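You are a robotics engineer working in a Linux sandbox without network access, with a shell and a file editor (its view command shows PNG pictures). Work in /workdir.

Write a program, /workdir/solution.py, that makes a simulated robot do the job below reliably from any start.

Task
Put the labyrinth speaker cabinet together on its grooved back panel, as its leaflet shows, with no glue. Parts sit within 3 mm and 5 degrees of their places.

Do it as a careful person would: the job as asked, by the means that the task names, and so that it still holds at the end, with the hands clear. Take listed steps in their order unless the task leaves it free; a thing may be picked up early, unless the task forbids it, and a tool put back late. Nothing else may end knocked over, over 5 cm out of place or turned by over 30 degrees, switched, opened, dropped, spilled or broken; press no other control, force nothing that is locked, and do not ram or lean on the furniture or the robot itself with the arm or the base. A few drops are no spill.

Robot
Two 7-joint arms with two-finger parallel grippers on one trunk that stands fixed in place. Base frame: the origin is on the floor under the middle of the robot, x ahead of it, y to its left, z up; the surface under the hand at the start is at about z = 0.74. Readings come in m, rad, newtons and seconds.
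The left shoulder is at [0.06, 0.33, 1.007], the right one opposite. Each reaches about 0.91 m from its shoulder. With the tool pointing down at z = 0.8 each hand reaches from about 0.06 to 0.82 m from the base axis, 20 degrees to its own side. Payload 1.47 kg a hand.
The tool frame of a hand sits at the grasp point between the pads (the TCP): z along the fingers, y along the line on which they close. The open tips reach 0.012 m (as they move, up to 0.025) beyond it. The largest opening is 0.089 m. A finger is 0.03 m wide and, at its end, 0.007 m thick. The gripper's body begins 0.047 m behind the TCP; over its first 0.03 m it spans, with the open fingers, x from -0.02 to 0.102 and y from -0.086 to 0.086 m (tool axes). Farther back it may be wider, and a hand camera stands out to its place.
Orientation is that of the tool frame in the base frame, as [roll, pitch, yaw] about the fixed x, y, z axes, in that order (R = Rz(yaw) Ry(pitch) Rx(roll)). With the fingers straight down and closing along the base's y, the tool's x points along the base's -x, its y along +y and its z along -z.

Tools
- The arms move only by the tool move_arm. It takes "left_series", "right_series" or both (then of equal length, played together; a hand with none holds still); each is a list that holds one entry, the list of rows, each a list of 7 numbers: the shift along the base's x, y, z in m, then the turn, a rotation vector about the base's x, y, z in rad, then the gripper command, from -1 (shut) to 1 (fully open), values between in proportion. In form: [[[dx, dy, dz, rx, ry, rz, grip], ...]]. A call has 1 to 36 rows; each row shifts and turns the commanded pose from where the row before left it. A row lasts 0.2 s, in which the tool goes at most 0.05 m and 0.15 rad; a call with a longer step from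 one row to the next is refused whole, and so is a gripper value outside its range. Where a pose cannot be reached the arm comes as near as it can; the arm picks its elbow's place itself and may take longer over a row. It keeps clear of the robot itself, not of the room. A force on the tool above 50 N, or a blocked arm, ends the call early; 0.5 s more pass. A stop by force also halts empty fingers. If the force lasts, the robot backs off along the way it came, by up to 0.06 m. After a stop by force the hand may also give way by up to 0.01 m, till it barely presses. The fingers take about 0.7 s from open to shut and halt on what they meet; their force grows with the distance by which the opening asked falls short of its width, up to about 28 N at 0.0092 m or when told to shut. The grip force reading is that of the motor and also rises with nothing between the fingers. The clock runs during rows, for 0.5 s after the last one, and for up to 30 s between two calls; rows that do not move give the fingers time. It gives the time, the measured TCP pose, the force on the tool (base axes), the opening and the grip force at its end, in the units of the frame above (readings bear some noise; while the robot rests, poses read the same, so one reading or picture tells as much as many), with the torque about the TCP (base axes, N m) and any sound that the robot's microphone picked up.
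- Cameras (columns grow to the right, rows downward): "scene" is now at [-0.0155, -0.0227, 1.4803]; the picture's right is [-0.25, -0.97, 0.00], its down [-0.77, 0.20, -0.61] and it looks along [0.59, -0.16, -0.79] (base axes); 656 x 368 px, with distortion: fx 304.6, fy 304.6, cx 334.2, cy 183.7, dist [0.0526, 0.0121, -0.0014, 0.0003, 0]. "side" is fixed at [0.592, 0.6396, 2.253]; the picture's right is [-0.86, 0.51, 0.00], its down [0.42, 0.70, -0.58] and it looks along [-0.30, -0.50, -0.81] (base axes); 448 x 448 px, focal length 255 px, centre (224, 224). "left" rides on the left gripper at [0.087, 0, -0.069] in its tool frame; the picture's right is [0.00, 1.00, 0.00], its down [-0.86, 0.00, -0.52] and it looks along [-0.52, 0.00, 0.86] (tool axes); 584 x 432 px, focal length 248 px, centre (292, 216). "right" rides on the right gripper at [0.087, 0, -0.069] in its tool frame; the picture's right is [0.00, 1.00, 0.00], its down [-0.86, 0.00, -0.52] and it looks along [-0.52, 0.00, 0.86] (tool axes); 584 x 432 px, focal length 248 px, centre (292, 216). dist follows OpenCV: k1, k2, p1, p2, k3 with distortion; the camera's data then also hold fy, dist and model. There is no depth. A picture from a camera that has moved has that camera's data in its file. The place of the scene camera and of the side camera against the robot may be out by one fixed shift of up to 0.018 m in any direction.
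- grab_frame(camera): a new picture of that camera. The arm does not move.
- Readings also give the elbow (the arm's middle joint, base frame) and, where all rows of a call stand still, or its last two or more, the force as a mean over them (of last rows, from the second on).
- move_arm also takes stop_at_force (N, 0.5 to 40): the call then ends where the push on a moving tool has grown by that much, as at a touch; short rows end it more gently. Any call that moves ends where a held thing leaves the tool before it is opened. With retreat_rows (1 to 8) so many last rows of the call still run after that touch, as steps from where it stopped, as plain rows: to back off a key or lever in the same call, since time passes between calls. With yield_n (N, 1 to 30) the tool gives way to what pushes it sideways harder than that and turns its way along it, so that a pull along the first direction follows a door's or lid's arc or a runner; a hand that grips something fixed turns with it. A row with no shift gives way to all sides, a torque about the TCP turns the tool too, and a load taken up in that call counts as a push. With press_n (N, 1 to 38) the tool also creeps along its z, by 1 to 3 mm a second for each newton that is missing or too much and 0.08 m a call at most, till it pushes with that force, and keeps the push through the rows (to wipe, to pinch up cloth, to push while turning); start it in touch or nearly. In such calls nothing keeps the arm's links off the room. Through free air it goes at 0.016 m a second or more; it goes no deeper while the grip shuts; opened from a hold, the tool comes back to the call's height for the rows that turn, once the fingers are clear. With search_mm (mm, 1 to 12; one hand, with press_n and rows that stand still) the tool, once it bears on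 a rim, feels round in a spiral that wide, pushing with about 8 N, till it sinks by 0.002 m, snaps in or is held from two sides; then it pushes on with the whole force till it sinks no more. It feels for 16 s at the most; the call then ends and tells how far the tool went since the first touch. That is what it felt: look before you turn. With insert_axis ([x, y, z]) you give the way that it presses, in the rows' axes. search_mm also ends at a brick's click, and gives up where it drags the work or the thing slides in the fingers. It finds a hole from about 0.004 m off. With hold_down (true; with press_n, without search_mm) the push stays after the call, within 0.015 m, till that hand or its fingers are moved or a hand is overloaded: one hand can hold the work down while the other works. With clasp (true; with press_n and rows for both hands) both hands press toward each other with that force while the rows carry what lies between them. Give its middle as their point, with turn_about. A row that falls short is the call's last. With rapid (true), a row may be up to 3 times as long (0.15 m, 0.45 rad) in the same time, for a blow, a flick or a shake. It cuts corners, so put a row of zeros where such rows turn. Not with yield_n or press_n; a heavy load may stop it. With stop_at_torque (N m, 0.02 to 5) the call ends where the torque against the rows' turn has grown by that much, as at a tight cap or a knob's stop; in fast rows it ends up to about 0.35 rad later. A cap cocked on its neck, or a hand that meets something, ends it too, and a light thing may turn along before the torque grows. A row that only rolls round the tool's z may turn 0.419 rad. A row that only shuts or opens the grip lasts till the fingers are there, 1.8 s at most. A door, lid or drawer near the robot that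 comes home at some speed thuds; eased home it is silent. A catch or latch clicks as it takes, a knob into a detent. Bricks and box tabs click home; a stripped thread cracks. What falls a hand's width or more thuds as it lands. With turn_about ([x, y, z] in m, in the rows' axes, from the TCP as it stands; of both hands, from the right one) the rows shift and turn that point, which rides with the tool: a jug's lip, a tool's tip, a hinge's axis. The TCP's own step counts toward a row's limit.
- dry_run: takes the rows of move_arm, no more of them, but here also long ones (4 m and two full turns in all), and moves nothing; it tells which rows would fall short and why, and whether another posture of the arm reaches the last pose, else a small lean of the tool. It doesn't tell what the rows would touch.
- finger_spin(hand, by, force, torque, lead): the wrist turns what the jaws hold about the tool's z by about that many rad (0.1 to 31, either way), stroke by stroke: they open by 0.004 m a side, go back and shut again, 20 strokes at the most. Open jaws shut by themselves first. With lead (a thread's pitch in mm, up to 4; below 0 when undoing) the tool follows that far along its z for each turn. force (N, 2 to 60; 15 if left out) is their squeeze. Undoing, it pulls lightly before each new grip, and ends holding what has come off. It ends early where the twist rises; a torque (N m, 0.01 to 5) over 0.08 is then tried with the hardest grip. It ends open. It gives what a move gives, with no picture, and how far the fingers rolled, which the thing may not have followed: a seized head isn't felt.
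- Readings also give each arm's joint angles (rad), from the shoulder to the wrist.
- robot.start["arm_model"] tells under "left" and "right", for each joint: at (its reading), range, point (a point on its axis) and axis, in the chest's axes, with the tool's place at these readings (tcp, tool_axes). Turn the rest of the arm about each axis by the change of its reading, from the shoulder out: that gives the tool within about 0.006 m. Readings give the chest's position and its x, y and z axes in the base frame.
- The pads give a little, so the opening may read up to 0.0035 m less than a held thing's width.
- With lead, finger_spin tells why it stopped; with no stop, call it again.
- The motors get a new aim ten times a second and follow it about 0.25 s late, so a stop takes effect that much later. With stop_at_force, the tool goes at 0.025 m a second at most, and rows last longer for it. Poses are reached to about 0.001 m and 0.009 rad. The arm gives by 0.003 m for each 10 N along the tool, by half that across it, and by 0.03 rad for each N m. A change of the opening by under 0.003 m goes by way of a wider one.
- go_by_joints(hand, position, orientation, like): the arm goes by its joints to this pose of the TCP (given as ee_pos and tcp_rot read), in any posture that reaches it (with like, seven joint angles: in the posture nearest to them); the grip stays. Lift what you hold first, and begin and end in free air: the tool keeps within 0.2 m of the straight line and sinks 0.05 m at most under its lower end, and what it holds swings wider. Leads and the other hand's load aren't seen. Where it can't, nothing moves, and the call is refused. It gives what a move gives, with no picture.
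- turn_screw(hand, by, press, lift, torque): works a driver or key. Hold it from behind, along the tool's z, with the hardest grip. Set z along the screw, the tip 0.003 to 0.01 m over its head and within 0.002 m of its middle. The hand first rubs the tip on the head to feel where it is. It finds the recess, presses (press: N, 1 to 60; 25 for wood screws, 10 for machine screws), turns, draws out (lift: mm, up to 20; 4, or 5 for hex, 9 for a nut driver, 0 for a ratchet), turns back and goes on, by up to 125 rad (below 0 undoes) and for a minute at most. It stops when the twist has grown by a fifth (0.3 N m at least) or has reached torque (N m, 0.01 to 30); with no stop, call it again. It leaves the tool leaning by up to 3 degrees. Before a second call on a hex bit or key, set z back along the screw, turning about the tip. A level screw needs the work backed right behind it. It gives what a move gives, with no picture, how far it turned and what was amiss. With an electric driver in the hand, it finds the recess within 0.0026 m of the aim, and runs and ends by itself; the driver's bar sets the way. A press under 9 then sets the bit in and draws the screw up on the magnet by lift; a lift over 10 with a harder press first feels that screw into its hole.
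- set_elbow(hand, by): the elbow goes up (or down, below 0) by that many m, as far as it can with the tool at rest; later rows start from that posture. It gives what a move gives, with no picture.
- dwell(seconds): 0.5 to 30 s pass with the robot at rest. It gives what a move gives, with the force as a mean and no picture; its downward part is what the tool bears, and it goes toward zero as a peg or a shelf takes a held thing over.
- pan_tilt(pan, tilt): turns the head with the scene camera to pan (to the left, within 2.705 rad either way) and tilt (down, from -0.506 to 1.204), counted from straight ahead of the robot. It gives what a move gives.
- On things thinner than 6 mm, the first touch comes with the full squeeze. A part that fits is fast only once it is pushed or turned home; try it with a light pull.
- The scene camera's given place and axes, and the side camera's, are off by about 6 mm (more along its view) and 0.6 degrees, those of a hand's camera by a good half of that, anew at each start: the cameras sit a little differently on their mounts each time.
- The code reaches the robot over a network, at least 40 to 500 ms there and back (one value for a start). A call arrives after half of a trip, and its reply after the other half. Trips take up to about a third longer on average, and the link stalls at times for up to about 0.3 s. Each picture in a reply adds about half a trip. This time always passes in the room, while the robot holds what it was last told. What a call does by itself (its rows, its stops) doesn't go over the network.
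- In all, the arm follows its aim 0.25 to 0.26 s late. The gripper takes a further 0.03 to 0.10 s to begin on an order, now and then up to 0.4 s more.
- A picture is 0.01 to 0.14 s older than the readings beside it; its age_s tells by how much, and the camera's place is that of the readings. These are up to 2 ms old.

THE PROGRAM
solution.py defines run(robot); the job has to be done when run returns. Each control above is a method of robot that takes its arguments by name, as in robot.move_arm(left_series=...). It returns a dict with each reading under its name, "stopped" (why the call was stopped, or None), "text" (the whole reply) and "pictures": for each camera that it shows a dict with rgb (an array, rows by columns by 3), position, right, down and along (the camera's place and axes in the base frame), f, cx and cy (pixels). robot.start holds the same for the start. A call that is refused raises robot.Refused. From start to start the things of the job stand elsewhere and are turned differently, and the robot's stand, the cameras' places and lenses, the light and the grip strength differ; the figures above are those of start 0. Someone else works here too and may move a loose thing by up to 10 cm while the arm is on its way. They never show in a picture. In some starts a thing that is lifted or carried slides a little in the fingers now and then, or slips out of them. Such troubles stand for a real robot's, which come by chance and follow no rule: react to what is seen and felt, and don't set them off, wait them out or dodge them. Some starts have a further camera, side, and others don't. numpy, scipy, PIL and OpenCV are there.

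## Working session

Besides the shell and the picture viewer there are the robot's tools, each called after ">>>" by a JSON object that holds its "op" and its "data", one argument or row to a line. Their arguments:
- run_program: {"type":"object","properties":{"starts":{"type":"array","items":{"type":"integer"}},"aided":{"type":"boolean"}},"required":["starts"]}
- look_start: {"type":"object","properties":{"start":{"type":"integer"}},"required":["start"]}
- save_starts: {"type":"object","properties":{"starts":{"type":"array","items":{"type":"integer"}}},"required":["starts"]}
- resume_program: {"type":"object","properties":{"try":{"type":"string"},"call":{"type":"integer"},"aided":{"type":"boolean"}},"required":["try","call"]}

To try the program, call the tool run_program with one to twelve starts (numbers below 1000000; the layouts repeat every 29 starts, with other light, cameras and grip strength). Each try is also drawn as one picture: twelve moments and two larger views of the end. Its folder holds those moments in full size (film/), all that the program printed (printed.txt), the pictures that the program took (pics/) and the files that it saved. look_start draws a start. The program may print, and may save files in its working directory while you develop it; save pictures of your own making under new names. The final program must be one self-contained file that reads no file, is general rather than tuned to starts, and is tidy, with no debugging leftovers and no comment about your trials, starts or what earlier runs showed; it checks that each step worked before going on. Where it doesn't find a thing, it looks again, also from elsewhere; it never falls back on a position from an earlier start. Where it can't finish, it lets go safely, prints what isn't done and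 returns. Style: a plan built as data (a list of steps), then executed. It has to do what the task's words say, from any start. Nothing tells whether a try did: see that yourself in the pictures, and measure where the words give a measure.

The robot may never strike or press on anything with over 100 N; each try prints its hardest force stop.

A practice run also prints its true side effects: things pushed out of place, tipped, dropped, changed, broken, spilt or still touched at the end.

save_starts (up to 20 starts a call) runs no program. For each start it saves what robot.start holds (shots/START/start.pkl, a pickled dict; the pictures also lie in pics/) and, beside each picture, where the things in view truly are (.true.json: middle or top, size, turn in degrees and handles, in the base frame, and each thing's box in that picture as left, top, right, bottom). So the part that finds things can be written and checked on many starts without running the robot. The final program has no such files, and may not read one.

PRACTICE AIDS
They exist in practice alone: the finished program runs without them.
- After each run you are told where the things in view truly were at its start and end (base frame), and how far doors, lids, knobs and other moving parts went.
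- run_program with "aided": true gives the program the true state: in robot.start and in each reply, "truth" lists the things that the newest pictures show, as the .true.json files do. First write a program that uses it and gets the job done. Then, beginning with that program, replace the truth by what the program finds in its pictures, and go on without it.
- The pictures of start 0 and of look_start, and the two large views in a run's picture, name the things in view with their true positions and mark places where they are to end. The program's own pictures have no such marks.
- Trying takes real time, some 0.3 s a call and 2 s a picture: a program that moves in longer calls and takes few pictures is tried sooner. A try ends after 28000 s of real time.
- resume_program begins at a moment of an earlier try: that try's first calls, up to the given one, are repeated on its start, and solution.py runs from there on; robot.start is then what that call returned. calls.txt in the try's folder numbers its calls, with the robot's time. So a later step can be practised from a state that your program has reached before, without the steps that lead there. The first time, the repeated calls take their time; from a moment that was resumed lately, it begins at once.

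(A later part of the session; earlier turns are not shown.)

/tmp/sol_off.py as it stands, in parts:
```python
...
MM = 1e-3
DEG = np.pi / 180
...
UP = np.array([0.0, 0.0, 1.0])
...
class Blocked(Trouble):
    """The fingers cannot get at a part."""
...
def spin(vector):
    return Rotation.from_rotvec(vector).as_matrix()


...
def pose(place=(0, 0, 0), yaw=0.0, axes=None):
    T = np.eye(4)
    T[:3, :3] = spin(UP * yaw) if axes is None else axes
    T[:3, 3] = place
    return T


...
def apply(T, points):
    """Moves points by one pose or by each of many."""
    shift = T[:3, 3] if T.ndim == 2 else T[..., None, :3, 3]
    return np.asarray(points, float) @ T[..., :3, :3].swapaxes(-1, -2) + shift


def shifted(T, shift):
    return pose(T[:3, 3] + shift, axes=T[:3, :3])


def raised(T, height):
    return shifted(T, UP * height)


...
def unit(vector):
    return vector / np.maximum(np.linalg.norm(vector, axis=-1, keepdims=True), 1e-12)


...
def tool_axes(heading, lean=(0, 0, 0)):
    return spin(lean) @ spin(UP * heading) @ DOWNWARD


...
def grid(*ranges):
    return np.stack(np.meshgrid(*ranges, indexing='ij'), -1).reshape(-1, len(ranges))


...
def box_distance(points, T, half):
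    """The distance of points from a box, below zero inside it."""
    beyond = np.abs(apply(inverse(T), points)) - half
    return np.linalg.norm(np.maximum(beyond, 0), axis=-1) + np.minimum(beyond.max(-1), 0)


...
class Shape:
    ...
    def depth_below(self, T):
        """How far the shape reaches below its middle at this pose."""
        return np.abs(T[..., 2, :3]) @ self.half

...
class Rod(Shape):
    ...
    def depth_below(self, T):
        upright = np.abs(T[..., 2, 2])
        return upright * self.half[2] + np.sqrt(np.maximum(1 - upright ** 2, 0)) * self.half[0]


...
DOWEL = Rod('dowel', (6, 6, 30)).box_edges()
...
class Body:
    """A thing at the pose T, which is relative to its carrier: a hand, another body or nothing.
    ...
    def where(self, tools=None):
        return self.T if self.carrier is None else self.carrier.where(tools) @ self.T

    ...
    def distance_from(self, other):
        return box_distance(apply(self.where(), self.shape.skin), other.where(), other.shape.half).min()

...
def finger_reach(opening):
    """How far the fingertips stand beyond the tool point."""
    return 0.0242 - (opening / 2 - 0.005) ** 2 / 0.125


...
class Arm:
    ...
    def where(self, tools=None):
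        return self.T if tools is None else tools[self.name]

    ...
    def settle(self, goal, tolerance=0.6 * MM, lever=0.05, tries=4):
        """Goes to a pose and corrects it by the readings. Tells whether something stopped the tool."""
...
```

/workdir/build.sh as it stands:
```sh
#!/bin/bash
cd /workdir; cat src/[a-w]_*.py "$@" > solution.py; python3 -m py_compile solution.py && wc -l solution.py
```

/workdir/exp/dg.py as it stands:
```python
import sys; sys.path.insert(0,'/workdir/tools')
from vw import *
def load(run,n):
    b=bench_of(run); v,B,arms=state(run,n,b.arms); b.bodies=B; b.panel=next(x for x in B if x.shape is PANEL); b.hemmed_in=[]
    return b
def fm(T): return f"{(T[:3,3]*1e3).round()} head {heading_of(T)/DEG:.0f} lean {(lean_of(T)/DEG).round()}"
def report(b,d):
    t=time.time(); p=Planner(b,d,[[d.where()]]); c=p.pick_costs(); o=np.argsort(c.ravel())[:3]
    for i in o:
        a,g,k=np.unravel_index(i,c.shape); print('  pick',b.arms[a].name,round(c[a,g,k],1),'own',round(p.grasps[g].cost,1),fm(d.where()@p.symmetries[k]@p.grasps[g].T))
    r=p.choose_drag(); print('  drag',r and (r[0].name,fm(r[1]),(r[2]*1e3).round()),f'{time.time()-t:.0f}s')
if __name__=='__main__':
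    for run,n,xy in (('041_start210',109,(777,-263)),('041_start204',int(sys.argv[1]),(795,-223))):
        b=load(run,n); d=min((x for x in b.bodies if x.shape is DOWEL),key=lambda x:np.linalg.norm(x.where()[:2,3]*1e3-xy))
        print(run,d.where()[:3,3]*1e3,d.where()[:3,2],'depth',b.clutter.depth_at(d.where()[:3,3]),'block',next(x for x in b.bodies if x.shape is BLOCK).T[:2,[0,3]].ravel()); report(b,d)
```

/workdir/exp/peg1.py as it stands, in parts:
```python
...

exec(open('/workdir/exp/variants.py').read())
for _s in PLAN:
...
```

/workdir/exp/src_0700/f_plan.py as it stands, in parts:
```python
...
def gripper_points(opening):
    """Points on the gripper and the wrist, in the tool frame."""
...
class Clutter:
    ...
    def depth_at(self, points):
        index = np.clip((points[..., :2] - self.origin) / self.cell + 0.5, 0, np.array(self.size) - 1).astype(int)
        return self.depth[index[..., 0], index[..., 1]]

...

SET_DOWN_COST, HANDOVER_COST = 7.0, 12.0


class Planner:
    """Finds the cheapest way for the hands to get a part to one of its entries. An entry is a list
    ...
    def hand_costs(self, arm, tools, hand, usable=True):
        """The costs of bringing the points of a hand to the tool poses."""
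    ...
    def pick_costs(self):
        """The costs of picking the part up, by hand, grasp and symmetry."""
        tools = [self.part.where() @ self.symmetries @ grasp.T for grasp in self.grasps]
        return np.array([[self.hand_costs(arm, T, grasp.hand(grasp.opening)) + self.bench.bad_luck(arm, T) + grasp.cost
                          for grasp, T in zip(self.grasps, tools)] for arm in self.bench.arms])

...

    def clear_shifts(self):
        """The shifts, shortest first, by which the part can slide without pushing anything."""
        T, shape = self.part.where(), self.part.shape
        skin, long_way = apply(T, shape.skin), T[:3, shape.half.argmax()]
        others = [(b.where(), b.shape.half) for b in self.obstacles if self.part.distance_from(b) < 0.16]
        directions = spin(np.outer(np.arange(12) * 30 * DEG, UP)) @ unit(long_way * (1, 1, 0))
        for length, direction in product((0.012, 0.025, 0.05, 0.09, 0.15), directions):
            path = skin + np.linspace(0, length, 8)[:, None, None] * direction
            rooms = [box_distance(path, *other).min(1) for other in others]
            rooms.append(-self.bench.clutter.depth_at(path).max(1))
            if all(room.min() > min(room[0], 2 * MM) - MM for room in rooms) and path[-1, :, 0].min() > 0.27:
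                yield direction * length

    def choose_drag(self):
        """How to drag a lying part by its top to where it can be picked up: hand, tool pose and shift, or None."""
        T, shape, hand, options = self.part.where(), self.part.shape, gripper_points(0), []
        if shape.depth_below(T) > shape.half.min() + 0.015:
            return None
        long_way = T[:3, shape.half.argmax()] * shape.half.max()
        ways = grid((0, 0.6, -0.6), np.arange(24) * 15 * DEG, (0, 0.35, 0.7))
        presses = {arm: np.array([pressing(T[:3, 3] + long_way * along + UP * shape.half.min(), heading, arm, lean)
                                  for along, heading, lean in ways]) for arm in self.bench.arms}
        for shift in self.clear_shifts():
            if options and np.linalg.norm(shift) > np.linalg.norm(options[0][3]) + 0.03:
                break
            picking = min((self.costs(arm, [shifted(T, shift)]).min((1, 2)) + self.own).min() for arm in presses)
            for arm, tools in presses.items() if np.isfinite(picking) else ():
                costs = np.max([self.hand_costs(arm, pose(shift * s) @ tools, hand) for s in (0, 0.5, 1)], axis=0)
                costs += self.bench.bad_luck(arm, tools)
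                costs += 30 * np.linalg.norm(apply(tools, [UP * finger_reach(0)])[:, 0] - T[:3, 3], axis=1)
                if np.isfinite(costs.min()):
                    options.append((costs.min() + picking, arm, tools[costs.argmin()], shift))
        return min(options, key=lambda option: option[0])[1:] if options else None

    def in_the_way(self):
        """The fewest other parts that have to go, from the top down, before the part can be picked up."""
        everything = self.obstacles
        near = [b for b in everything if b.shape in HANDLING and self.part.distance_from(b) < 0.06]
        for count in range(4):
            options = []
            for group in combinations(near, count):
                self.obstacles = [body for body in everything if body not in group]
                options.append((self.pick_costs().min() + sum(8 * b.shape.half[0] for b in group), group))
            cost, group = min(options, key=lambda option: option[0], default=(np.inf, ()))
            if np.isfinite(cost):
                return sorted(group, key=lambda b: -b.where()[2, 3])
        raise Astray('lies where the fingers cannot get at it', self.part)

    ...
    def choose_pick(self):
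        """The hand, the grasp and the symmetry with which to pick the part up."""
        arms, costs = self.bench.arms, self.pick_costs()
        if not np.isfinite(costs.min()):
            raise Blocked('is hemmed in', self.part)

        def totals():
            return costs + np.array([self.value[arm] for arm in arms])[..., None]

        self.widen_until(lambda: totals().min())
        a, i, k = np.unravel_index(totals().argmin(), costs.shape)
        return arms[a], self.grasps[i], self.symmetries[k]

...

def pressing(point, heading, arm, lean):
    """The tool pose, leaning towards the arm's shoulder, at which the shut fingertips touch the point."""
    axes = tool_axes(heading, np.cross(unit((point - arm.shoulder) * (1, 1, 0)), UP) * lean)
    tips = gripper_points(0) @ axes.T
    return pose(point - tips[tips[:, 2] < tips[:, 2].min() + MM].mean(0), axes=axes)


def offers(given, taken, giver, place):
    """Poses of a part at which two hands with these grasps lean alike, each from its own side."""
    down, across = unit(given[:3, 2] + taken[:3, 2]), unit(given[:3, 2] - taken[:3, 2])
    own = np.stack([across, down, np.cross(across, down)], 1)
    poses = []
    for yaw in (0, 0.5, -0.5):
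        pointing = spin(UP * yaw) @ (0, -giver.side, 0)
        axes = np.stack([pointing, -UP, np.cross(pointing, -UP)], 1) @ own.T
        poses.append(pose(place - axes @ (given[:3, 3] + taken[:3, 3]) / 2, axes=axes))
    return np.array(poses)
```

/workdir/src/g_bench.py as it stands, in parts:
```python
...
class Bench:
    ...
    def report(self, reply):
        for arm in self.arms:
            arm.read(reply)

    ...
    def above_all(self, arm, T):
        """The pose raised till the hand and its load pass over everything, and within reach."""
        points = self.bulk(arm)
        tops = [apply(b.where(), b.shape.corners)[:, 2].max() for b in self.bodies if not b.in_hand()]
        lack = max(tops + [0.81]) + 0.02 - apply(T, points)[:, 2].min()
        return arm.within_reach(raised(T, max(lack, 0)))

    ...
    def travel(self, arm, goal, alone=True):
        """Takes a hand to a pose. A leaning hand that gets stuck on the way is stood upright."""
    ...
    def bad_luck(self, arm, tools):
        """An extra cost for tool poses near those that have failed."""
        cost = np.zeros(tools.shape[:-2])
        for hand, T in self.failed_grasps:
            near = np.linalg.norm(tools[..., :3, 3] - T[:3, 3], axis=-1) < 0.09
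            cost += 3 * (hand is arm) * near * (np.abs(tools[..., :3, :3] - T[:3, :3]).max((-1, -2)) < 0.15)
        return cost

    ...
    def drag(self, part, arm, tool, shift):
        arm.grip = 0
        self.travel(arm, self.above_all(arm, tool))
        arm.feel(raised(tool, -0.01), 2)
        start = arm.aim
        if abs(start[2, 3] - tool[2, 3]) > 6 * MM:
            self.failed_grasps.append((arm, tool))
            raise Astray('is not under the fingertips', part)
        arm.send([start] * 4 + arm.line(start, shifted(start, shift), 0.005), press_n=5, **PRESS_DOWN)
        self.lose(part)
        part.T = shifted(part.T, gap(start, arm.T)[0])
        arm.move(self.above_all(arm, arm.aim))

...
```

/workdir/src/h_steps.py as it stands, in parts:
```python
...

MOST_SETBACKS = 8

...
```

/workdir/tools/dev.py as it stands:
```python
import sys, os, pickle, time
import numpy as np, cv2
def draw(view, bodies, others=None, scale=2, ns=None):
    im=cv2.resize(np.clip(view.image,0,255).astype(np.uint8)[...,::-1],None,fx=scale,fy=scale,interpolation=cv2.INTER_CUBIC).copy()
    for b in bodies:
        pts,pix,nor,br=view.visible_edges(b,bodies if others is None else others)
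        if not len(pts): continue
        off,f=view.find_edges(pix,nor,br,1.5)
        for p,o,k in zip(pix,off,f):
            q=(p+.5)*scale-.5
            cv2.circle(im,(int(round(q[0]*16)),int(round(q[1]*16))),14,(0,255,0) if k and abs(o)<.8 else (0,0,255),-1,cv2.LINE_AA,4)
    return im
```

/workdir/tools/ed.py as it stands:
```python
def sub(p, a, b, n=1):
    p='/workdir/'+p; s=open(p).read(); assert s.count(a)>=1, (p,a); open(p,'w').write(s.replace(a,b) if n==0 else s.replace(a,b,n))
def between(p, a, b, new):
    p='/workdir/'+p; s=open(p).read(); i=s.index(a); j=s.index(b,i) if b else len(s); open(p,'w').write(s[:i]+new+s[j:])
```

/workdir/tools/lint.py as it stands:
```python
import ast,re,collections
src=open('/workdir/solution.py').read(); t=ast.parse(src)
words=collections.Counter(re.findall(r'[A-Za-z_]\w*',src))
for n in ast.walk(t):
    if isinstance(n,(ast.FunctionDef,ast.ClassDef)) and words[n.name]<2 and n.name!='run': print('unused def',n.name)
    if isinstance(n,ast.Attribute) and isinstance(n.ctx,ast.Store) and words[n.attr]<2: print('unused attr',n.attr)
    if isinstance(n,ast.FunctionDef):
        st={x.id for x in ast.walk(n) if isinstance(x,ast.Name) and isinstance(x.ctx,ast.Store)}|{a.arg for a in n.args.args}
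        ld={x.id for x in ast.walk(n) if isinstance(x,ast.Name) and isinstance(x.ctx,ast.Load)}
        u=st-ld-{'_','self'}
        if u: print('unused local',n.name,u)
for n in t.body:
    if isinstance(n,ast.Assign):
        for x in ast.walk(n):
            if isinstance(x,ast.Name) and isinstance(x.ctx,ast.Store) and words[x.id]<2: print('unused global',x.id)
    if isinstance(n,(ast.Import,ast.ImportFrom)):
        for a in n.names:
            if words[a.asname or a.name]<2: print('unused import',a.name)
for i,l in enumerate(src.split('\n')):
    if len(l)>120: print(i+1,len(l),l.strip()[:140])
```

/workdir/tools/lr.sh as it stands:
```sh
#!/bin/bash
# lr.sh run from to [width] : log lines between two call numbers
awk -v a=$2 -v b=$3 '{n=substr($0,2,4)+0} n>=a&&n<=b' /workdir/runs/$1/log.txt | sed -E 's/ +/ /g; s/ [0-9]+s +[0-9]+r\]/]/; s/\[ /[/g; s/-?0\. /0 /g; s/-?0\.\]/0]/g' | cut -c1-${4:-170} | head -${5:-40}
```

```bash
cd /workdir && python - <<'E'
import sys; sys.path.insert(0,'tools')
from ed import *
between('src/f_plan.py','    def clear_shifts','    def in_the_way','''    def clear_shifts(self):
        """The shifts by which the part can slide without pushing anything, each with the room that it gains."""
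        T, shape = self.part.where(), self.part.shape
        skin, long_way = apply(T, shape.skin), T[:3, shape.half.argmax()]
        others = [(b.where(), b.shape.half) for b in self.obstacles if self.part.distance_from(b) < 0.16]
        directions = spin(np.outer(np.arange(24) * 15 * DEG, UP)) @ unit(long_way * (1, 1, 0))
        for length, direction in product((0.012, 0.025, 0.05, 0.09, 0.15), directions):
            path = skin + np.linspace(0, length, 8)[:, None, None] * direction
            rooms = np.array([box_distance(path, *other).min(1) for other in others]
                             + [-self.bench.clutter.depth_at(path).max(1)])
            if (rooms.min(1) > np.minimum(rooms[:, 0], 2 * MM) - MM).all() and path[-1, :, 0].min() > 0.27:
                yield direction * length, np.diff(np.minimum(rooms[:, ::7], 0.04)).sum()

    def presses(self, arm):
        """Tool poses whose fingertips bear on the lying part. A dowel is held in the gap between them."""
        T, shape = self.part.where(), self.part.shape
        long_way = T[:3, shape.half.argmax()] * shape.half.max()
        tips, turn, top = gripper_points(DRAG_OPENING), 15, shape.half.min()
        if shape is DOWEL:
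            tips, turn, top = grid((-0.015, 0, 0.015), [0], [finger_reach(DRAG_OPENING)]), 180, 2 * MM
        headings = np.arctan2(long_way[1], long_way[0]) + np.arange(0, 360, turn) * DEG
        for along, heading, lean in grid((0, 0.6, -0.6), headings, (0, 0.2, 0.35, 0.5, 0.7)):
            point = T[:3, 3] + long_way * along + UP * top
            axes = tool_axes(heading, np.cross(unit((point - arm.shoulder) * (1, 1, 0)), UP) * lean)
            points = tips @ axes.T
            yield pose(point - points[points[:, 2] < points[:, 2].min() + MM].mean(0), axes=axes)

    def choose_drag(self):
        """How to drag a lying part to where it can be picked up, or has more room: hand, tool pose and shift."""
        T, shape, hand, options = self.part.where(), self.part.shape, gripper_points(DRAG_OPENING), []
        if shape.depth_below(T) > shape.half.min() + 0.015:
            return None
        presses = {arm: np.array(list(self.presses(arm))) for arm in self.bench.arms}
        for shift, gain in self.clear_shifts():
            picking = min((self.costs(arm, [shifted(T, shift)]).min((1, 2)) + self.own).min() for arm in presses)
            if picking > AWKWARD and gain < 8 * MM:
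                continue
            afterwards = min(picking, 2 * AWKWARD) + 60 * np.linalg.norm(shift) - 100 * gain
            for arm, tools in presses.items() if afterwards < min(o[0] for o in options + [(np.inf,)]) else ():
                costs = np.max([self.hand_costs(arm, pose(shift * s) @ tools, hand) for s in (0, 0.5, 1)], axis=0)
                costs += self.bench.bad_luck(arm, tools)
                costs += 30 * np.linalg.norm(apply(tools, [UP * finger_reach(0)])[:, 0] - T[:3, 3], axis=1)
                if np.isfinite(costs.min()):
                    options.append((costs.min() + afterwards, arm, tools[costs.argmin()], shift))
        return min(options, key=lambda option: option[0])[1:] if options else None

''')
between('src/f_plan.py','def pressing(','def offers(','')
sub('src/f_plan.py','SET_DOWN_COST, HANDOVER_COST = 7.0, 12.0\n','SET_DOWN_COST, HANDOVER_COST, AWKWARD = 7.0, 12.0, 13.0\nDRAG_OPENING = 4.5 * MM\n')
sub('src/f_plan.py','''        if not np.isfinite(costs.min()):
            raise Blocked('is hemmed in', self.part)
''','''        awkward = self.part.shape is DOWEL and costs.min() > AWKWARD and self.bench.hemmed_in.count(self.part) < 3
        if not np.isfinite(costs.min()) or (awkward and self.choose_drag()):
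            raise Blocked('is hemmed in', self.part)
''')
sub('src/g_bench.py','''        arm.grip = 0
        self.travel(arm, self.above_all(arm, tool))
''','''        arm.grip = DRAG_OPENING
        self.travel(arm, self.above_all(arm, tool))
        arm.settle(raised(tool, 0.008))
''')
sub('src/h_steps.py','MOST_SETBACKS = 8','MOST_SETBACKS = 12')
E
./build.sh; python - <<'E'
import sys; sys.path.insert(0,'/workdir/exp'); sys.argv=['']
from dg import *
b=load('041_start210',109); d=min((x for x in b.bodies if x.shape is DOWEL),key=lambda x:np.linalg.norm(x.where()[:2,3]*1e3-(777,-263)))
def go(b,d):
    for i in range(3):
        print('at',d.T[:3,3]*1e3,'depth',b.clutter.depth_at(d.T[:3,3])); report(b,d)
        p=Planner(b,d,[[d.where()]])
        if p.pick_costs().min()<AWKWARD: break
        r=p.choose_drag()
        if not r: break
        d.T=shifted(d.T,r[2])
go(b,d)
b=load('041_start204',633); d=Body(DOWEL,pose((.7956,-.2225,.743),64*DEG)@pose(axes=spin((0,-np.pi/2,0)))); b.bodies.append(d); go(b,d)
E
```

```text
2287 solution.py
at [ 775.47 -261.64  743.  ] depth -0.00955
  pick right 20.0 own 0.3 [ 773. -243.  765.] head 98 lean [-0. -0.  0.]
  pick right 20.0 own 0.3 [ 773. -243.  765.] head -82 lean [-0. -0.  0.]
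  pick right 22.8 own 3.0 [ 775. -262.  765.] head -82 lean [-0. -0.  0.]
  drag ('right', '[ 766. -254.  768.] head 98 lean [  2. -20.   0.]', array([ -57., -139.,    0.])) 4s
at [ 718.92 -400.58  743.  ] depth -0.076575495
  pick right 1.8 own 0.3 [ 716. -382.  765.] head -82 lean [-0. -0.  0.]
  pick right 1.8 own 0.3 [ 716. -382.  765.] head 98 lean [-0. -0.  0.]
  pick right 1.9 own 0.3 [ 722. -419.  765.] head -82 lean [-0. -0.  0.]
  drag ('right', '[ 719. -401.  769.] head 98 lean [ 0. -0.  0.]', array([-2., 12.,  0.])) 13s
at [ 795.6 -222.5  743. ] depth -0.023243
  pick left inf own 0.0 [ 784. -247.  743.] head 64 lean [ 81. -39.   0.]
  pick left inf own 0.0 [ 784. -247.  743.] head -116 lean [ 81. -39.   0.]
  pick left inf own 0.0 [ 808. -198.  743.] head -116 lean [-81.  39.   0.]
  drag ('right', '[ 797. -202.  771.] head -116 lean [  3. -20.   0.]', array([-6., 90.,  0.])) 3s
at [ 789.32 -132.72  743.  ] depth -0.023875
  pick left inf own 0.0 [ 777. -157.  743.] head 64 lean [ 81. -39.   0.]
  pick left inf own 0.0 [ 777. -157.  743.] head -116 lean [ 81. -39.   0.]
  pick left inf own 0.0 [ 801. -108.  743.] head -116 lean [-81.  39.   0.]
  drag ('right', '[ 783. -130.  771.] head -116 lean [  5. -19.   0.]', array([-47., -16.,   0.])) 14s
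at [ 742.05 -149.    743.  ] depth -0.0764
  pick right 2.9 own 0.3 [ 734. -166.  765.] head -116 lean [-0.  0.  0.]
  pick right 3.7 own 0.3 [ 734. -166.  765.] head 64 lean [-0.  0.  0.]
  pick right 4.5 own 0.3 [ 750. -132.  765.] head -116 lean [-0.  0.  0.]
  drag ('right', '[ 740. -145.  771.] head -116 lean [  3. -11.   0.]', array([-11.,  -4.,   0.])) 21s
```

```bash
cd /workdir && python -c "
import pickle;print(pickle.load(open('runs/041_start210/v/109.pkl','rb'))['calls'])"; printf '/workdir/runs/041_start210/v/109.pkl\nnear("dowel",777,-263).sightings=(1,)\n' > exp/resume.txt; ./build.sh exp/trace.py
```

```text
607
2490 solution.py
```

>>> {"op": "resume_program", "data": {
  "try": "041_start210",
  "call": 607,
  "aided": true
}}

```text
start 210: the program ran to its end; ended at 1568 s after 263 calls; force stops 0; side effects: none; picture: runs/046_start210/film.png
truly, at the start (base frame, m): grooved back panel middle [0.562, -0.012, 0.747], turned -92.0 degrees; long wall middle [0.655, 0.273, 0.778], turned -69.0 degrees; long wall middle [0.618, 0.259, 0.778], turned -69.0 degrees; short wall middle [0.58, 0.245, 0.778], turned -69.0 degrees; short wall middle [0.543, 0.231, 0.778], turned -69.0 degrees; walnut divider middle [0.505, 0.217, 0.778], turned -69.0 degrees; walnut divider middle [0.468, 0.202, 0.778], turned -69.0 degrees; walnut divider middle [0.431, 0.188, 0.778], turned -69.0 degrees; foam damper middle [0.395, 0.003, 0.763], turned 50.0 degrees; foam damper middle [0.704, -0.086, 0.763], turned -97.0 degrees; short dowel middle [0.72, -0.177, 0.764], turned -83.0 degrees; short dowel middle [0.724, -0.212, 0.764], turned -83.0 degrees; short dowel middle [0.729, -0.248, 0.764], turned -83.0 degrees; short dowel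 middle [0.733, -0.284, 0.764], turned -83.0 degrees; bamboo baffle middle [0.549, -0.374, 0.774], turned -65.0 degrees; blue terminal pack middle [0.48, -0.705, 0.75], turned -3.0 degrees
truly, at the end (base frame, m): grooved back panel middle [0.583, -0.004, 0.747], turned -91.0 degrees; long wall middle [0.652, -0.005, 0.779], turned -91.0 degrees; long wall middle [0.514, -0.003, 0.779], turned -91.0 degrees; short wall middle [0.584, 0.105, 0.779], turned -1.0 degrees; walnut divider middle [0.563, -0.066, 0.779], turned -1.0 degrees; walnut divider middle [0.601, -0.016, 0.779], turned 179.0 degrees; walnut divider middle [0.565, 0.034, 0.779], turned 179.0 degrees; foam damper middle [0.583, 0.009, 0.778], turned -91.0 degrees; foam damper middle [0.582, -0.04, 0.778], turned -91.0 degrees; short dowel middle [0.515, 0.082, 0.808], turned -66.0 degrees; short dowel middle [0.653, 0.08, 0.808], turned -106.0 degrees; bamboo baffle middle [0.582, -0.003, 0.815], turned -91.0 degrees; black banana plug middle [0.53, 0.605, 0.746], turned -90.0 degrees; blue banana plug middle [0.53, 0.565, 0.746], turned -90.0 degrees; black banana plug middle [0.53, 0.645, 0.746], turned -90.0 degrees; blue banana plug middle [0.53, 0.525, 0.746], turned -90.0 degrees
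second dowel: the dowel is hemmed in
fourth dowel: the dowel is hemmed in
The cabinet is assembled.
```

```bash
cd /workdir; tools/lr.sh 046_start210 0 9999 150 999 | grep -E "STEP|DRAG|FALLEN|press_n|pick|RECOV|SEATED" | cut -c1-160 | head -50
```

```text
[607] STEP second dowel
[607] RECOVER Blocked the dowel is hemmed in
[607] DRAG dowel right [766. -253.6 767.7] [-160 -0.6 -82.2] [-56.6 -138.9 0 ]
[613] move_arm right {'press_n': 5} [708.5 -391.4 762.9] [-160.1 -0.5 -82.3] F [0.5 2.4 4.9] op 4.8 [] 
[614] RECOVER NoneType None
[634] FALLEN dowel v[1, 2, 3] from [718.2 -399.1 734.7] [-82.1 -90 0 ] -> [764. -283.2 743. ] [100.3 -90 0 ] 9s ('flat', 1.05) TRUE [764. -283. 743.] 
[643] FALLEN dowel v[7, 8, 9] from [732.8 -283.8 764. ] [0 0 96.7] -> [-54. 0 14.] [0 0 0] 0s ('flat', -0.27) TRUE [704. -291. 764.] yaw -96.0 tilt 0
[643] FALLEN dowel v[7, 8, 9] from [729.2 -247.7 764. ] [0 0 96.7] -> [-18. 0 14.] [0 0 0] 0s ('flat', -0.27) TRUE [708. -254. 764.] yaw -95.0 tilt 0
[665] STEP second dowel
[665] pick dowel right at [704.8 -290.1 764. ] [0 0 84.8] grasp [0 0 27.2] [180 0 180] spare 0.078 wrist 1.82
[689] move_arm right {'press_n': 4} [-0.1 0.1 -0.3] [0.1 0 -0.1] F [-0.5 -1. 3.3] op 6.0 [] 
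[690] move_arm right {'press_n': 9} [-0.2 1.1 -0.5] [0.2 0 -0.1] F [-2.2 -2.1 8.5] op 6.0 [] 
[697] move_arm right {'press_n': 8} [513.4 -87.7 846.8] [179.9 -0.1 88.9] F [-0.7 -1.6 6.8] op 0.2 [] 
[698] SEATED [0.3 -0.2 -0.2] [0 0 0]
[698] STEP third dowel
[698] pick dowel right at [707.6 -254.1 764. ] [0 0 84.7] grasp [0 0 27.2] [180 0 180] spare 0.072 wrist 1.88
[724] move_arm right {'press_n': 4} [0.2 0.4 -0.4] [0 0.1 -0.1] F [-0.5 -0.9 4.1] op 5.9 [] 
[725] move_arm right {'press_n': 9} [0.1 1.4 -0.3] [0.2 0.1 -0.2] F [-1.2 -1.9 8.4] op 5.9 [] 
[732] move_arm right {'press_n': 8} [652.4 -89.6 846.9] [179.7 0 88.8] F [-0.4 -1.1 6.5] op 0.0 [] 
[733] SEATED [0 0.1 -0.1] [0 0 0]
[733] STEP fourth dowel
[733] RECOVER Blocked the dowel is hemmed in
[733] DRAG dowel right [759.2 -283.6 768.7] [168.6 1.3 100.2] [-30.4 -84.7 0 ]
[740] move_arm right {'press_n': 5} [730.9 -366.9 767.5] [168.4 1.1 100.2] F [0.1 1.8 5.2] op 4.5 [] 
[741] RECOVER NoneType None
[761] FALLEN dowel v[22, 23, 24] from [734.5 -366.5 741. ] [100.3 -90 0 ] -> [730.7 -340.7 743. ] [99. -90 0] 9s ('flat', 1.05) TRUE [731. -340 743.] 
[761] STEP fourth dowel
[761] pick dowel right at [730.7 -340.7 743. ] [99. -90 0] grasp [22.2 0 19. ] [0 -90 0] spare 0.051 wrist 1.47
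[808] move_arm left {'press_n': 4} [-0.5 0 -1.6] [-0.1 0.1 0 ] F [-0.3 -1. 3.4] op 6.0 [] 
[809] move_arm left {'press_n': 9} [-0.7 1.6 -1.3] [-0.1 0 0 ] F [-1.9 0.3 8.3] op 6.0 [] 
[816] move_arm left {'press_n': 8} [654.2 81.4 846.8] [-179.5 -0.1 -91. ] F [-0.4 0.3 6.3] op 0.0 [] 
[817] SEATED [-0.1 -0.1 -0.2] [0 0 0]
[817] STEP baffle
[828] pick baffle right at [549.3 -374. 774. ] [0 0 -64.6] grasp [109.4 0 7.9] [180 0 90] spare 0.17 wrist -0.6
[851] move_arm right {'press_n': 4} [1.8 0.4 27.5] [-0.1 10 -0.1] F [0.1 -1.1 1.8] op 20.9 [] 
[852] move_arm right {'press_n': 4} [1.1 -0.4 25.4] [-0.1 9.8 0 ] F [-0.1 -0.6 -0.1] op 20.9 [] 
[853] move_arm right {'press_n': 4} [0.8 1.1 4.6] [-0.1 2.2 -0.2] F [0 0.1 2.1] op 20.9 [] 
[854] move_arm right {'press_n': 4} [-0.2 -0.4 1.4] [0.1 0.6 0.1] F [0.6 -0.1 1.2] op 20.9 [] 
[855] move_arm right {'press_n': 9} [-0.2 0.1 1.3] [0.1 0.6 0.1] F [0.1 -0.5 5.9] op 20.9 [] 
[867] SEATED [0 0.1 0.5] [-0.1 0 0 ]
```

```bash
cd /workdir && rm exp/resume.txt && python - <<'E'
import sys; sys.path.insert(0,'tools')
from ed import *
sub('src/f_plan.py','''                costs = np.max([self.hand_costs(arm, pose(shift * s) @ tools, hand) for s in (0, 0.5, 1)], axis=0)
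                costs += self.bench.bad_luck(arm, tools)
                costs += 30 * np.linalg.norm(apply(tools, [UP * finger_reach(0)])[:, 0] - T[:3, 3], axis=1)
''','''                costs = np.zeros(len(tools))
                for step in np.linspace(0, shift, 2 + int(np.linalg.norm(shift) / 0.015)):
                    costs = np.maximum(costs, self.hand_costs(arm, pose(step) @ tools, hand, np.isfinite(costs)))
                costs += self.bench.bad_luck(arm, tools)
                costs += 30 * np.linalg.norm(apply(tools, [UP * finger_reach(0)])[:, 0] - T[:3, 3], axis=1)
''')
E
./build.sh && python tools/lint.py; python - <<'E'
import sys; sys.path.insert(0,'/workdir/exp'); sys.argv=['']
from dg import *
b=load('041_start210',109); d=min((x for x in b.bodies if x.shape is DOWEL),key=lambda x:np.linalg.norm(x.where()[:2,3]*1e3-(777,-263))); report(b,d)
E
./build.sh exp/trace.py
```

```text
2289 solution.py
unused local edges {'eye'}
unused local put {'entry'}
unused local put {'entry'}
unused local tilted {'side'}
  pick right 20.0 own 0.3 [ 773. -243.  765.] head 98 lean [-0. -0.  0.]
  pick right 20.0 own 0.3 [ 773. -243.  765.] head -82 lean [-0. -0.  0.]
  pick right 22.8 own 3.0 [ 775. -262.  765.] head -82 lean [-0. -0.  0.]
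  drag ('right', '[ 766. -254.  768.] head 98 lean [  2. -20.   0.]', array([-20., 149.,   0.])) 3s
2492 solution.py
```

>>> {"op": "run_program", "data": {
  "starts": [303,304,305,306,308,309,312,313],
  "aided": true
}}

```text
start 303: the program ran to its end; ended at 993 s after 623 calls; force stops 0; side effects: none; picture: runs/047_start303/film.png
truly, at the start (base frame, m): grooved back panel middle [0.499, -0.15, 0.747], turned -53.0 degrees; long wall middle [0.708, 0.165, 0.778], turned -80.0 degrees; long wall middle [0.669, 0.158, 0.778], turned -80.0 degrees; short wall middle [0.63, 0.151, 0.778], turned -80.0 degrees; short wall middle [0.59, 0.144, 0.778], turned -80.0 degrees; walnut divider middle [0.551, 0.137, 0.778], turned -80.0 degrees; walnut divider middle [0.511, 0.13, 0.778], turned -80.0 degrees; walnut divider middle [0.472, 0.122, 0.778], turned -80.0 degrees; foam damper middle [0.704, -0.058, 0.763], turned -25.0 degrees; foam damper middle [0.775, 0.163, 0.763], turned 175.0 degrees; short dowel middle [0.72, -0.244, 0.764], turned -84.0 degrees; short dowel middle [0.724, -0.28, 0.764], turned -84.0 degrees; short dowel middle [0.728, -0.315, 0.764], turned -84.0 degrees; short dowel middle [0.732, -0.351, 0.764], turned -84.0 degrees; bamboo baffle middle [0.543, -0.473, 0.774], turned -76.0 degrees; yellow capacitor middle [0.36, -0.805, 0.75], turned -6.0 degrees
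truly, at the end (base frame, m): grooved back panel middle [0.498, -0.146, 0.747], turned -53.0 degrees; long wall middle [0.552, -0.104, 0.779], turned -53.0 degrees; long wall middle [0.443, -0.188, 0.779], turned -53.0 degrees; short wall middle [0.564, -0.233, 0.779], turned 37.0 degrees; short wall middle [0.431, -0.06, 0.779], turned 37.0 degrees; walnut divider middle [0.521, -0.207, 0.779], turned -143.0 degrees; walnut divider middle [0.519, -0.144, 0.779], turned -143.0 degrees; walnut divider middle [0.46, -0.127, 0.779], turned 37.0 degrees; foam damper middle [0.49, -0.135, 0.778], turned -53.0 degrees; foam damper middle [0.52, -0.174, 0.778], turned -52.0 degrees; bamboo baffle middle [0.498, -0.146, 0.815], turned -52.0 degrees; black banana plug middle [0.53, 0.545, 0.746], turned -90.0 degrees; black banana plug middle [0.53, 0.505, 0.746], turned -90.0 degrees; panel rest middle [0.542, -0.468, 0.754], turned -76.0 degrees; blue banana plug middle [0.53, 0.465, 0.746], turned -90.0 degrees; blue banana plug middle [0.53, 0.425, 0.746], turned -90.0 degrees
first short wall: the short wall has left the fingers
second short wall: the short wall has left the fingers
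The cabinet is assembled.

start 304: the program ran to its end; ended at 890 s after 529 calls; force stops 0; side effects: none; picture: runs/047_start304/film.png
truly, at the start (base frame, m): grooved back panel middle [0.492, -0.076, 0.747], turned -88.0 degrees; long wall middle [0.752, 0.245, 0.778], turned -91.0 degrees; long wall middle [0.712, 0.246, 0.778], turned -91.0 degrees; short wall middle [0.672, 0.247, 0.778], turned -91.0 degrees; short wall middle [0.632, 0.248, 0.778], turned -91.0 degrees; walnut divider middle [0.592, 0.249, 0.778], turned -91.0 degrees; walnut divider middle [0.552, 0.25, 0.778], turned -91.0 degrees; walnut divider middle [0.512, 0.251, 0.778], turned -91.0 degrees; foam damper middle [0.596, 0.118, 0.763], turned -83.0 degrees; foam damper middle [0.622, -0.203, 0.763], turned -179.0 degrees; bamboo baffle middle [0.474, -0.356, 0.774], turned -89.0 degrees; black banana plug middle [0.53, 0.645, 0.746], turned -90.0 degrees; black banana plug middle [0.53, 0.605, 0.746], turned -90.0 degrees; blue banana plug middle [0.53, 0.565, 0.746], turned -90.0 degrees; blue banana plug middle [0.53, 0.525, 0.746], turned -90.0 degrees; panel rest middle [0.474, -0.351, 0.754], turned -89.0 degrees
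truly, at the end (base frame, m): grooved back panel middle [0.493, -0.08, 0.747], turned -88.0 degrees; long wall middle [0.563, -0.077, 0.779], turned -88.0 degrees; long wall middle [0.425, -0.082, 0.779], turned 92.0 degrees; short wall middle [0.498, -0.188, 0.779], turned -178.0 degrees; short wall middle [0.489, 0.029, 0.779], turned -178.0 degrees; walnut divider middle [0.478, -0.142, 0.779], turned -178.0 degrees; walnut divider middle [0.512, -0.091, 0.779], turned -178.0 degrees; walnut divider middle [0.474, -0.042, 0.779], turned -178.0 degrees; foam damper middle [0.493, -0.068, 0.778], turned -88.0 degrees; foam damper middle [0.494, -0.116, 0.778], turned -88.0 degrees; bamboo baffle middle [0.494, -0.08, 0.815], turned -88.0 degrees; black banana plug middle [0.53, 0.605, 0.746], turned -90.0 degrees; blue banana plug middle [0.53, 0.565, 0.746], turned -90.0 degrees; black banana plug middle [0.53, 0.645, 0.746], turned -90.0 degrees; blue banana plug middle [0.53, 0.525, 0.746], turned -90.0 degrees; blue terminal pack middle [0.48, -0.705, 0.75], turned -3.0 degrees
The cabinet is assembled.

start 305: the program ran to its end; ended at 791 s after 508 calls; force stops 0; side effects: none; picture: runs/047_start305/film.png
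truly, at the start (base frame, m): grooved back panel middle [0.476, -0.041, 0.747], turned -172.0 degrees; long wall middle [0.66, 0.292, 0.778], turned -73.0 degrees; long wall middle [0.622, 0.281, 0.778], turned -73.0 degrees; short wall middle [0.584, 0.269, 0.778], turned -73.0 degrees; short wall middle [0.545, 0.257, 0.778], turned -73.0 degrees; walnut divider middle [0.507, 0.246, 0.778], turned -73.0 degrees; walnut divider middle [0.469, 0.234, 0.778], turned -73.0 degrees; walnut divider middle [0.43, 0.222, 0.778], turned -73.0 degrees; foam damper middle [0.563, 0.112, 0.763], turned -51.0 degrees; foam damper middle [0.666, 0.008, 0.763], turned 180.0 degrees; short dowel middle [0.702, -0.137, 0.764], turned -86.0 degrees; short dowel middle [0.705, -0.173, 0.764], turned -86.0 degrees; short dowel middle [0.708, -0.209, 0.764], turned -86.0 degrees; short dowel middle [0.71, -0.245, 0.764], turned -86.0 degrees; bamboo baffle middle [0.559, -0.296, 0.774], turned -87.0 degrees; blue terminal pack middle [0.48, -0.705, 0.75], turned -3.0 degrees
truly, at the end (base frame, m): grooved back panel middle [0.472, -0.042, 0.747], turned -173.0 degrees; long wall middle [0.481, -0.111, 0.779], turned 8.0 degrees; long wall middle [0.463, 0.026, 0.779], turned -173.0 degrees; short wall middle [0.364, -0.056, 0.779], turned 97.0 degrees; short wall middle [0.58, -0.028, 0.779], turned -83.0 degrees; walnut divider middle [0.408, -0.032, 0.779], turned -83.0 degrees; walnut divider middle [0.462, -0.062, 0.779], turned -83.0 degrees; walnut divider middle [0.507, -0.019, 0.779], turned -82.0 degrees; foam damper middle [0.486, -0.04, 0.778], turned 7.0 degrees; foam damper middle [0.436, -0.048, 0.778], turned -173.0 degrees; bamboo baffle middle [0.471, -0.042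, 0.815], turned -172.0 degrees; black banana plug middle [0.53, 0.605, 0.746], turned -90.0 degrees; blue banana plug middle [0.53, 0.565, 0.746], turned -90.0 degrees; black banana plug middle [0.53, 0.645, 0.746], turned -90.0 degrees; blue banana plug middle [0.53, 0.525, 0.746], turned -90.0 degrees; blue terminal pack middle [0.48, -0.705, 0.75], turned -3.0 degrees
The cabinet is assembled.

start 306: the program ran to its end; ended at 893 s after 570 calls; force stops 0; side effects: none; picture: runs/047_start306/film.png
truly, at the start (base frame, m): grooved back panel middle [0.493, 0.027, 0.747], turned 153.0 degrees; long wall middle [0.76, 0.382, 0.778], turned -66.0 degrees; long wall middle [0.723, 0.365, 0.778], turned -66.0 degrees; short wall middle [0.687, 0.349, 0.778], turned -66.0 degrees; short wall middle [0.65, 0.333, 0.778], turned -66.0 degrees; walnut divider middle [0.614, 0.316, 0.778], turned -66.0 degrees; walnut divider middle [0.577, 0.3, 0.778], turned -66.0 degrees; walnut divider middle [0.541, 0.284, 0.778], turned -66.0 degrees; foam damper middle [0.747, 0.101, 0.763], turned 170.0 degrees; foam damper middle [0.758, -0.017, 0.763], turned 9.0 degrees; short dowel middle [0.735, -0.14, 0.764], turned -91.0 degrees; short dowel middle [0.734, -0.176, 0.764], turned -91.0 degrees; short dowel middle [0.733, -0.212, 0.764], turned -91.0 degrees; short dowel middle [0.733, -0.248, 0.764], turned -91.0 degrees; bamboo baffle middle [0.483, -0.265, 0.774], turned -88.0 degrees; blue terminal pack middle [0.48, -0.605, 0.75], turned -3.0 degrees
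truly, at the end (base frame, m): grooved back panel middle [0.492, 0.028, 0.747], turned 153.0 degrees; long wall middle [0.461, -0.033, 0.779], turned 153.0 degrees; long wall middle [0.524, 0.09, 0.779], turned 153.0 degrees; short wall middle [0.395, 0.079, 0.779], turned -117.0 degrees; short wall middle [0.589, -0.021, 0.779], turned 63.0 degrees; walnut divider middle [0.445, 0.073, 0.779], turned -117.0 degrees; walnut divider middle [0.473, 0.018, 0.779], turned -117.0 degrees; walnut divider middle [0.534, 0.027, 0.779], turned -117.0 degrees; foam damper middle [0.504, 0.022, 0.778], turned 153.0 degrees; foam damper middle [0.459, 0.044, 0.778], turned -27.0 degrees; short dowel middle [0.448, 0.129, 0.808], turned -163.0 degrees; short dowel middle [0.599, 0.051, 0.808], turned 148.0 degrees; bamboo baffle middle [0.492, 0.029, 0.815], turned 153.0 degrees; blue terminal pack middle [0.48, -0.605, 0.75], turned -3.0 degrees; green banana plug middle [0.53, 0.585, 0.746], turned -90.0 degrees; blue banana plug middle [0.53, 0.625, 0.746], turned -90.0 degrees
truly, parts that move: kit box inner wall turns from 90 (shut) to 0 (open) degrees: 0 at the start, 0 to 0 on the way, 0 at the end
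The cabinet is assembled.

start 308: the program ran to its end; ended at 1050 s after 551 calls; force stops 0; side effects: none; picture: runs/047_start308/film.png
truly, at the start (base frame, m): grooved back panel middle [0.577, -0.17, 0.747], turned 101.0 degrees; long wall middle [0.69, 0.245, 0.778], turned -65.0 degrees; long wall middle [0.654, 0.229, 0.778], turned -65.0 degrees; short wall middle [0.618, 0.212, 0.778], turned -65.0 degrees; short wall middle [0.581, 0.195, 0.778], turned -65.0 degrees; walnut divider middle [0.545, 0.178, 0.778], turned -65.0 degrees; walnut divider middle [0.509, 0.161, 0.778], turned -65.0 degrees; walnut divider middle [0.472, 0.144, 0.778], turned -65.0 degrees; foam damper middle [0.736, -0.09, 0.763], turned -15.0 degrees; foam damper middle [0.752, -0.417, 0.763], turned -87.0 degrees; short dowel middle [0.763, -0.199, 0.764], turned -62.0 degrees; short dowel middle [0.78, -0.231, 0.764], turned -62.0 degrees; bamboo baffle middle [0.559, -0.395, 0.774], turned -103.0 degrees; black banana plug middle [0.58, 0.595, 0.746], turned -90.0 degrees; black banana plug middle [0.58, 0.555, 0.746], turned -90.0 degrees; blue banana plug middle [0.58, 0.515, 0.746], turned -90.0 degrees
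truly, at the end (base frame, m): grooved back panel middle [0.578, -0.17, 0.747], turned 101.0 degrees; long wall middle [0.511, -0.183, 0.779], turned -79.0 degrees; long wall middle [0.646, -0.156, 0.779], turned -79.0 degrees; short wall middle [0.558, -0.063, 0.779], turned 11.0 degrees; short wall middle [0.599, -0.277, 0.779], turned -169.0 degrees; walnut divider middle [0.584, -0.105, 0.779], turned 11.0 degrees; walnut divider middle [0.558, -0.161, 0.779], turned -169.0 degrees; walnut divider middle [0.603, -0.204, 0.779], turned -169.0 degrees; foam damper middle [0.581, -0.182, 0.778], turned 101.0 degrees; foam damper middle [0.572, -0.133, 0.778], turned -79.0 degrees; bamboo baffle middle [0.578, -0.169, 0.815], turned 101.0 degrees; black banana plug middle [0.58, 0.595, 0.746], turned -90.0 degrees; black banana plug middle [0.58, 0.555, 0.746], turned -90.0 degrees; blue banana plug middle [0.58, 0.515, 0.746], turned -90.0 degrees; blue terminal pack middle [0.53, -0.755, 0.75], turned -3.0 degrees; blue banana plug middle [0.58, 0.475, 0.746], turned -90.0 degrees
The cabinet is assembled.

start 309: the program ran to its end; ended at 1066 s after 563 calls; force stops 0; side effects: none; picture: runs/047_start309/film.png
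truly, at the start (base frame, m): grooved back panel middle [0.415, -0.051, 0.747], turned 177.0 degrees; long wall middle [0.742, 0.242, 0.778], turned -70.0 degrees; long wall middle [0.704, 0.229, 0.778], turned -70.0 degrees; short wall middle [0.667, 0.215, 0.778], turned -70.0 degrees; short wall middle [0.629, 0.202, 0.778], turned -70.0 degrees; walnut divider middle [0.592, 0.188, 0.778], turned -70.0 degrees; walnut divider middle [0.554, 0.175, 0.778], turned -70.0 degrees; walnut divider middle [0.516, 0.161, 0.778], turned -70.0 degrees; foam damper middle [0.623, 0.015, 0.763], turned -137.0 degrees; foam damper middle [0.7, -0.046, 0.763], turned -25.0 degrees; short dowel middle [0.705, -0.161, 0.764], turned -96.0 degrees; short dowel middle [0.701, -0.197, 0.764], turned -96.0 degrees; short dowel middle [0.698, -0.232, 0.764], turned -96.0 degrees; short dowel middle [0.694, -0.268, 0.764], turned -96.0 degrees; bamboo baffle middle [0.551, -0.354, 0.774], turned -79.0 degrees; panel rest middle [0.55, -0.349, 0.754], turned -79.0 degrees
truly, at the end (base frame, m): grooved back panel middle [0.42, -0.052, 0.747], turned 177.0 degrees; long wall middle [0.417, -0.121, 0.779], turned -3.0 degrees; long wall middle [0.424, 0.017, 0.779], turned -3.0 degrees; short wall middle [0.311, -0.046, 0.779], turned -93.0 degrees; short wall middle [0.529, -0.057, 0.779], turned -93.0 degrees; walnut divider middle [0.359, -0.03, 0.779], turned -93.0 degrees; walnut divider middle [0.408, -0.07, 0.779], turned -93.0 degrees; walnut divider middle [0.459, -0.035, 0.779], turned -93.0 degrees; foam damper middle [0.434, -0.052, 0.778], turned -3.0 degrees; foam damper middle [0.384, -0.05, 0.778], turned -3.0 degrees; bamboo baffle middle [0.421, -0.051, 0.815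], turned 177.0 degrees; black banana plug middle [0.53, 0.605, 0.746], turned -90.0 degrees; blue banana plug middle [0.53, 0.565, 0.746], turned -90.0 degrees; black banana plug middle [0.53, 0.645, 0.746], turned -90.0 degrees; blue banana plug middle [0.53, 0.525, 0.746], turned -90.0 degrees; blue terminal pack middle [0.48, -0.705, 0.75], turned -3.0 degrees
first long wall: the long wall has left the fingers
first long wall: the long wall is hemmed in
The cabinet is assembled.

start 312: the program ran to its end; ended at 877 s after 538 calls; force stops 0; side effects: none; picture: runs/047_start312/film.png
truly, at the start (base frame, m): grooved back panel middle [0.413, -0.188, 0.747], turned 17.0 degrees; long wall middle [0.709, 0.187, 0.778], turned -75.0 degrees; long wall middle [0.67, 0.176, 0.778], turned -75.0 degrees; short wall middle [0.632, 0.165, 0.778], turned -75.0 degrees; short wall middle [0.593, 0.155, 0.778], turned -75.0 degrees; walnut divider middle [0.554, 0.144, 0.778], turned -75.0 degrees; walnut divider middle [0.516, 0.133, 0.778], turned -75.0 degrees; walnut divider middle [0.477, 0.123, 0.778], turned -75.0 degrees; foam damper middle [0.615, -0.082, 0.763], turned -106.0 degrees; foam damper middle [0.724, -0.18, 0.763], turned 88.0 degrees; short dowel middle [0.616, -0.177, 0.764], turned -70.0 degrees; short dowel middle [0.629, -0.211, 0.764], turned -70.0 degrees; short dowel middle [0.654, -0.279, 0.764], turned -70.0 degrees; bamboo baffle middle [0.566, -0.469, 0.774], turned -77.0 degrees; black banana plug middle [0.53, 0.545, 0.746], turned -90.0 degrees; black banana plug middle [0.53, 0.505, 0.746], turned -90.0 degrees
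truly, at the end (base frame, m): grooved back panel middle [0.415, -0.188, 0.747], turned 17.0 degrees; long wall middle [0.395, -0.122, 0.779], turned 17.0 degrees; long wall middle [0.435, -0.255, 0.779], turned 17.0 degrees; short wall middle [0.519, -0.157, 0.779], turned -73.0 degrees; short wall middle [0.311, -0.22, 0.779], turned -73.0 degrees; walnut divider middle [0.48, -0.188, 0.779], turned -73.0 degrees; walnut divider middle [0.421, -0.167, 0.779], turned -73.0 degrees; walnut divider middle [0.384, -0.217, 0.779], turned -73.0 degrees; foam damper middle [0.403, -0.193, 0.778], turned -163.0 degrees; foam damper middle [0.45, -0.177, 0.778], turned 17.0 degrees; bamboo baffle middle [0.415, -0.189, 0.815], turned 17.0 degrees; black banana plug middle [0.53, 0.545, 0.746], turned -90.0 degrees; black banana plug middle [0.53, 0.505, 0.746], turned -90.0 degrees; panel rest middle [0.565, -0.464, 0.754], turned -77.0 degrees; blue banana plug middle [0.53, 0.465, 0.746], turned -90.0 degrees; blue banana plug middle [0.53, 0.425, 0.746], turned -90.0 degrees
The cabinet is assembled.

start 313: the program ran to its end; ended at 1126 s after 556 calls; force stops 0; side effects: none; picture: runs/047_start313/film.png
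truly, at the start (base frame, m): grooved back panel middle [0.53, -0.081, 0.747], turned -53.0 degrees; long wall middle [0.684, 0.228, 0.778], turned -98.0 degrees; long wall middle [0.645, 0.234, 0.778], turned -98.0 degrees; short wall middle [0.605, 0.24, 0.778], turned -98.0 degrees; short wall middle [0.565, 0.246, 0.778], turned -98.0 degrees; walnut divider middle [0.526, 0.251, 0.778], turned -98.0 degrees; walnut divider middle [0.486, 0.257, 0.778], turned -98.0 degrees; walnut divider middle [0.447, 0.263, 0.778], turned -98.0 degrees; foam damper middle [0.731, -0.024, 0.763], turned 110.0 degrees; foam damper middle [0.466, 0.109, 0.763], turned -49.0 degrees; bamboo baffle middle [0.526, -0.38, 0.774], turned -70.0 degrees; panel rack middle [0.565, 0.246, 0.75], turned -98.0 degrees; green banana plug middle [0.53, 0.445, 0.746], turned -90.0 degrees; green banana plug middle [0.53, 0.485, 0.746], turned -90.0 degrees; blue banana plug middle [0.53, 0.525, 0.746], turned -90.0 degrees; green lead middle [0.654, 0.465, 0.742]
truly, at the end (base frame, m): grooved back panel middle [0.53, -0.08, 0.747], turned -53.0 degrees; long wall middle [0.585, -0.038, 0.779], turned 127.0 degrees; long wall middle [0.474, -0.121, 0.779], turned 127.0 degrees; short wall middle [0.595, -0.167, 0.779], turned -143.0 degrees; short wall middle [0.465, 0.008, 0.779], turned -143.0 degrees; walnut divider middle [0.552, -0.14, 0.779], turned -143.0 degrees; walnut divider middle [0.552, -0.078, 0.779], turned 36.0 degrees; walnut divider middle [0.492, -0.06, 0.779], turned 37.0 degrees; foam damper middle [0.551, -0.108, 0.778], turned 126.0 degrees; foam damper middle [0.522, -0.069, 0.778], turned -53.0 degrees; bamboo baffle middle [0.529, -0.08, 0.815], turned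 -53.0 degrees; black banana plug middle [0.53, 0.605, 0.746], turned -90.0 degrees; blue banana plug middle [0.53, 0.565, 0.746], turned -90.0 degrees; black banana plug middle [0.53, 0.645, 0.746], turned -90.0 degrees; blue banana plug middle [0.53, 0.525, 0.746], turned -90.0 degrees; blue terminal pack middle [0.48, -0.705, 0.75], turned -3.0 degrees
baffle: the cabinet is not as it was left
The cabinet is assembled.
```

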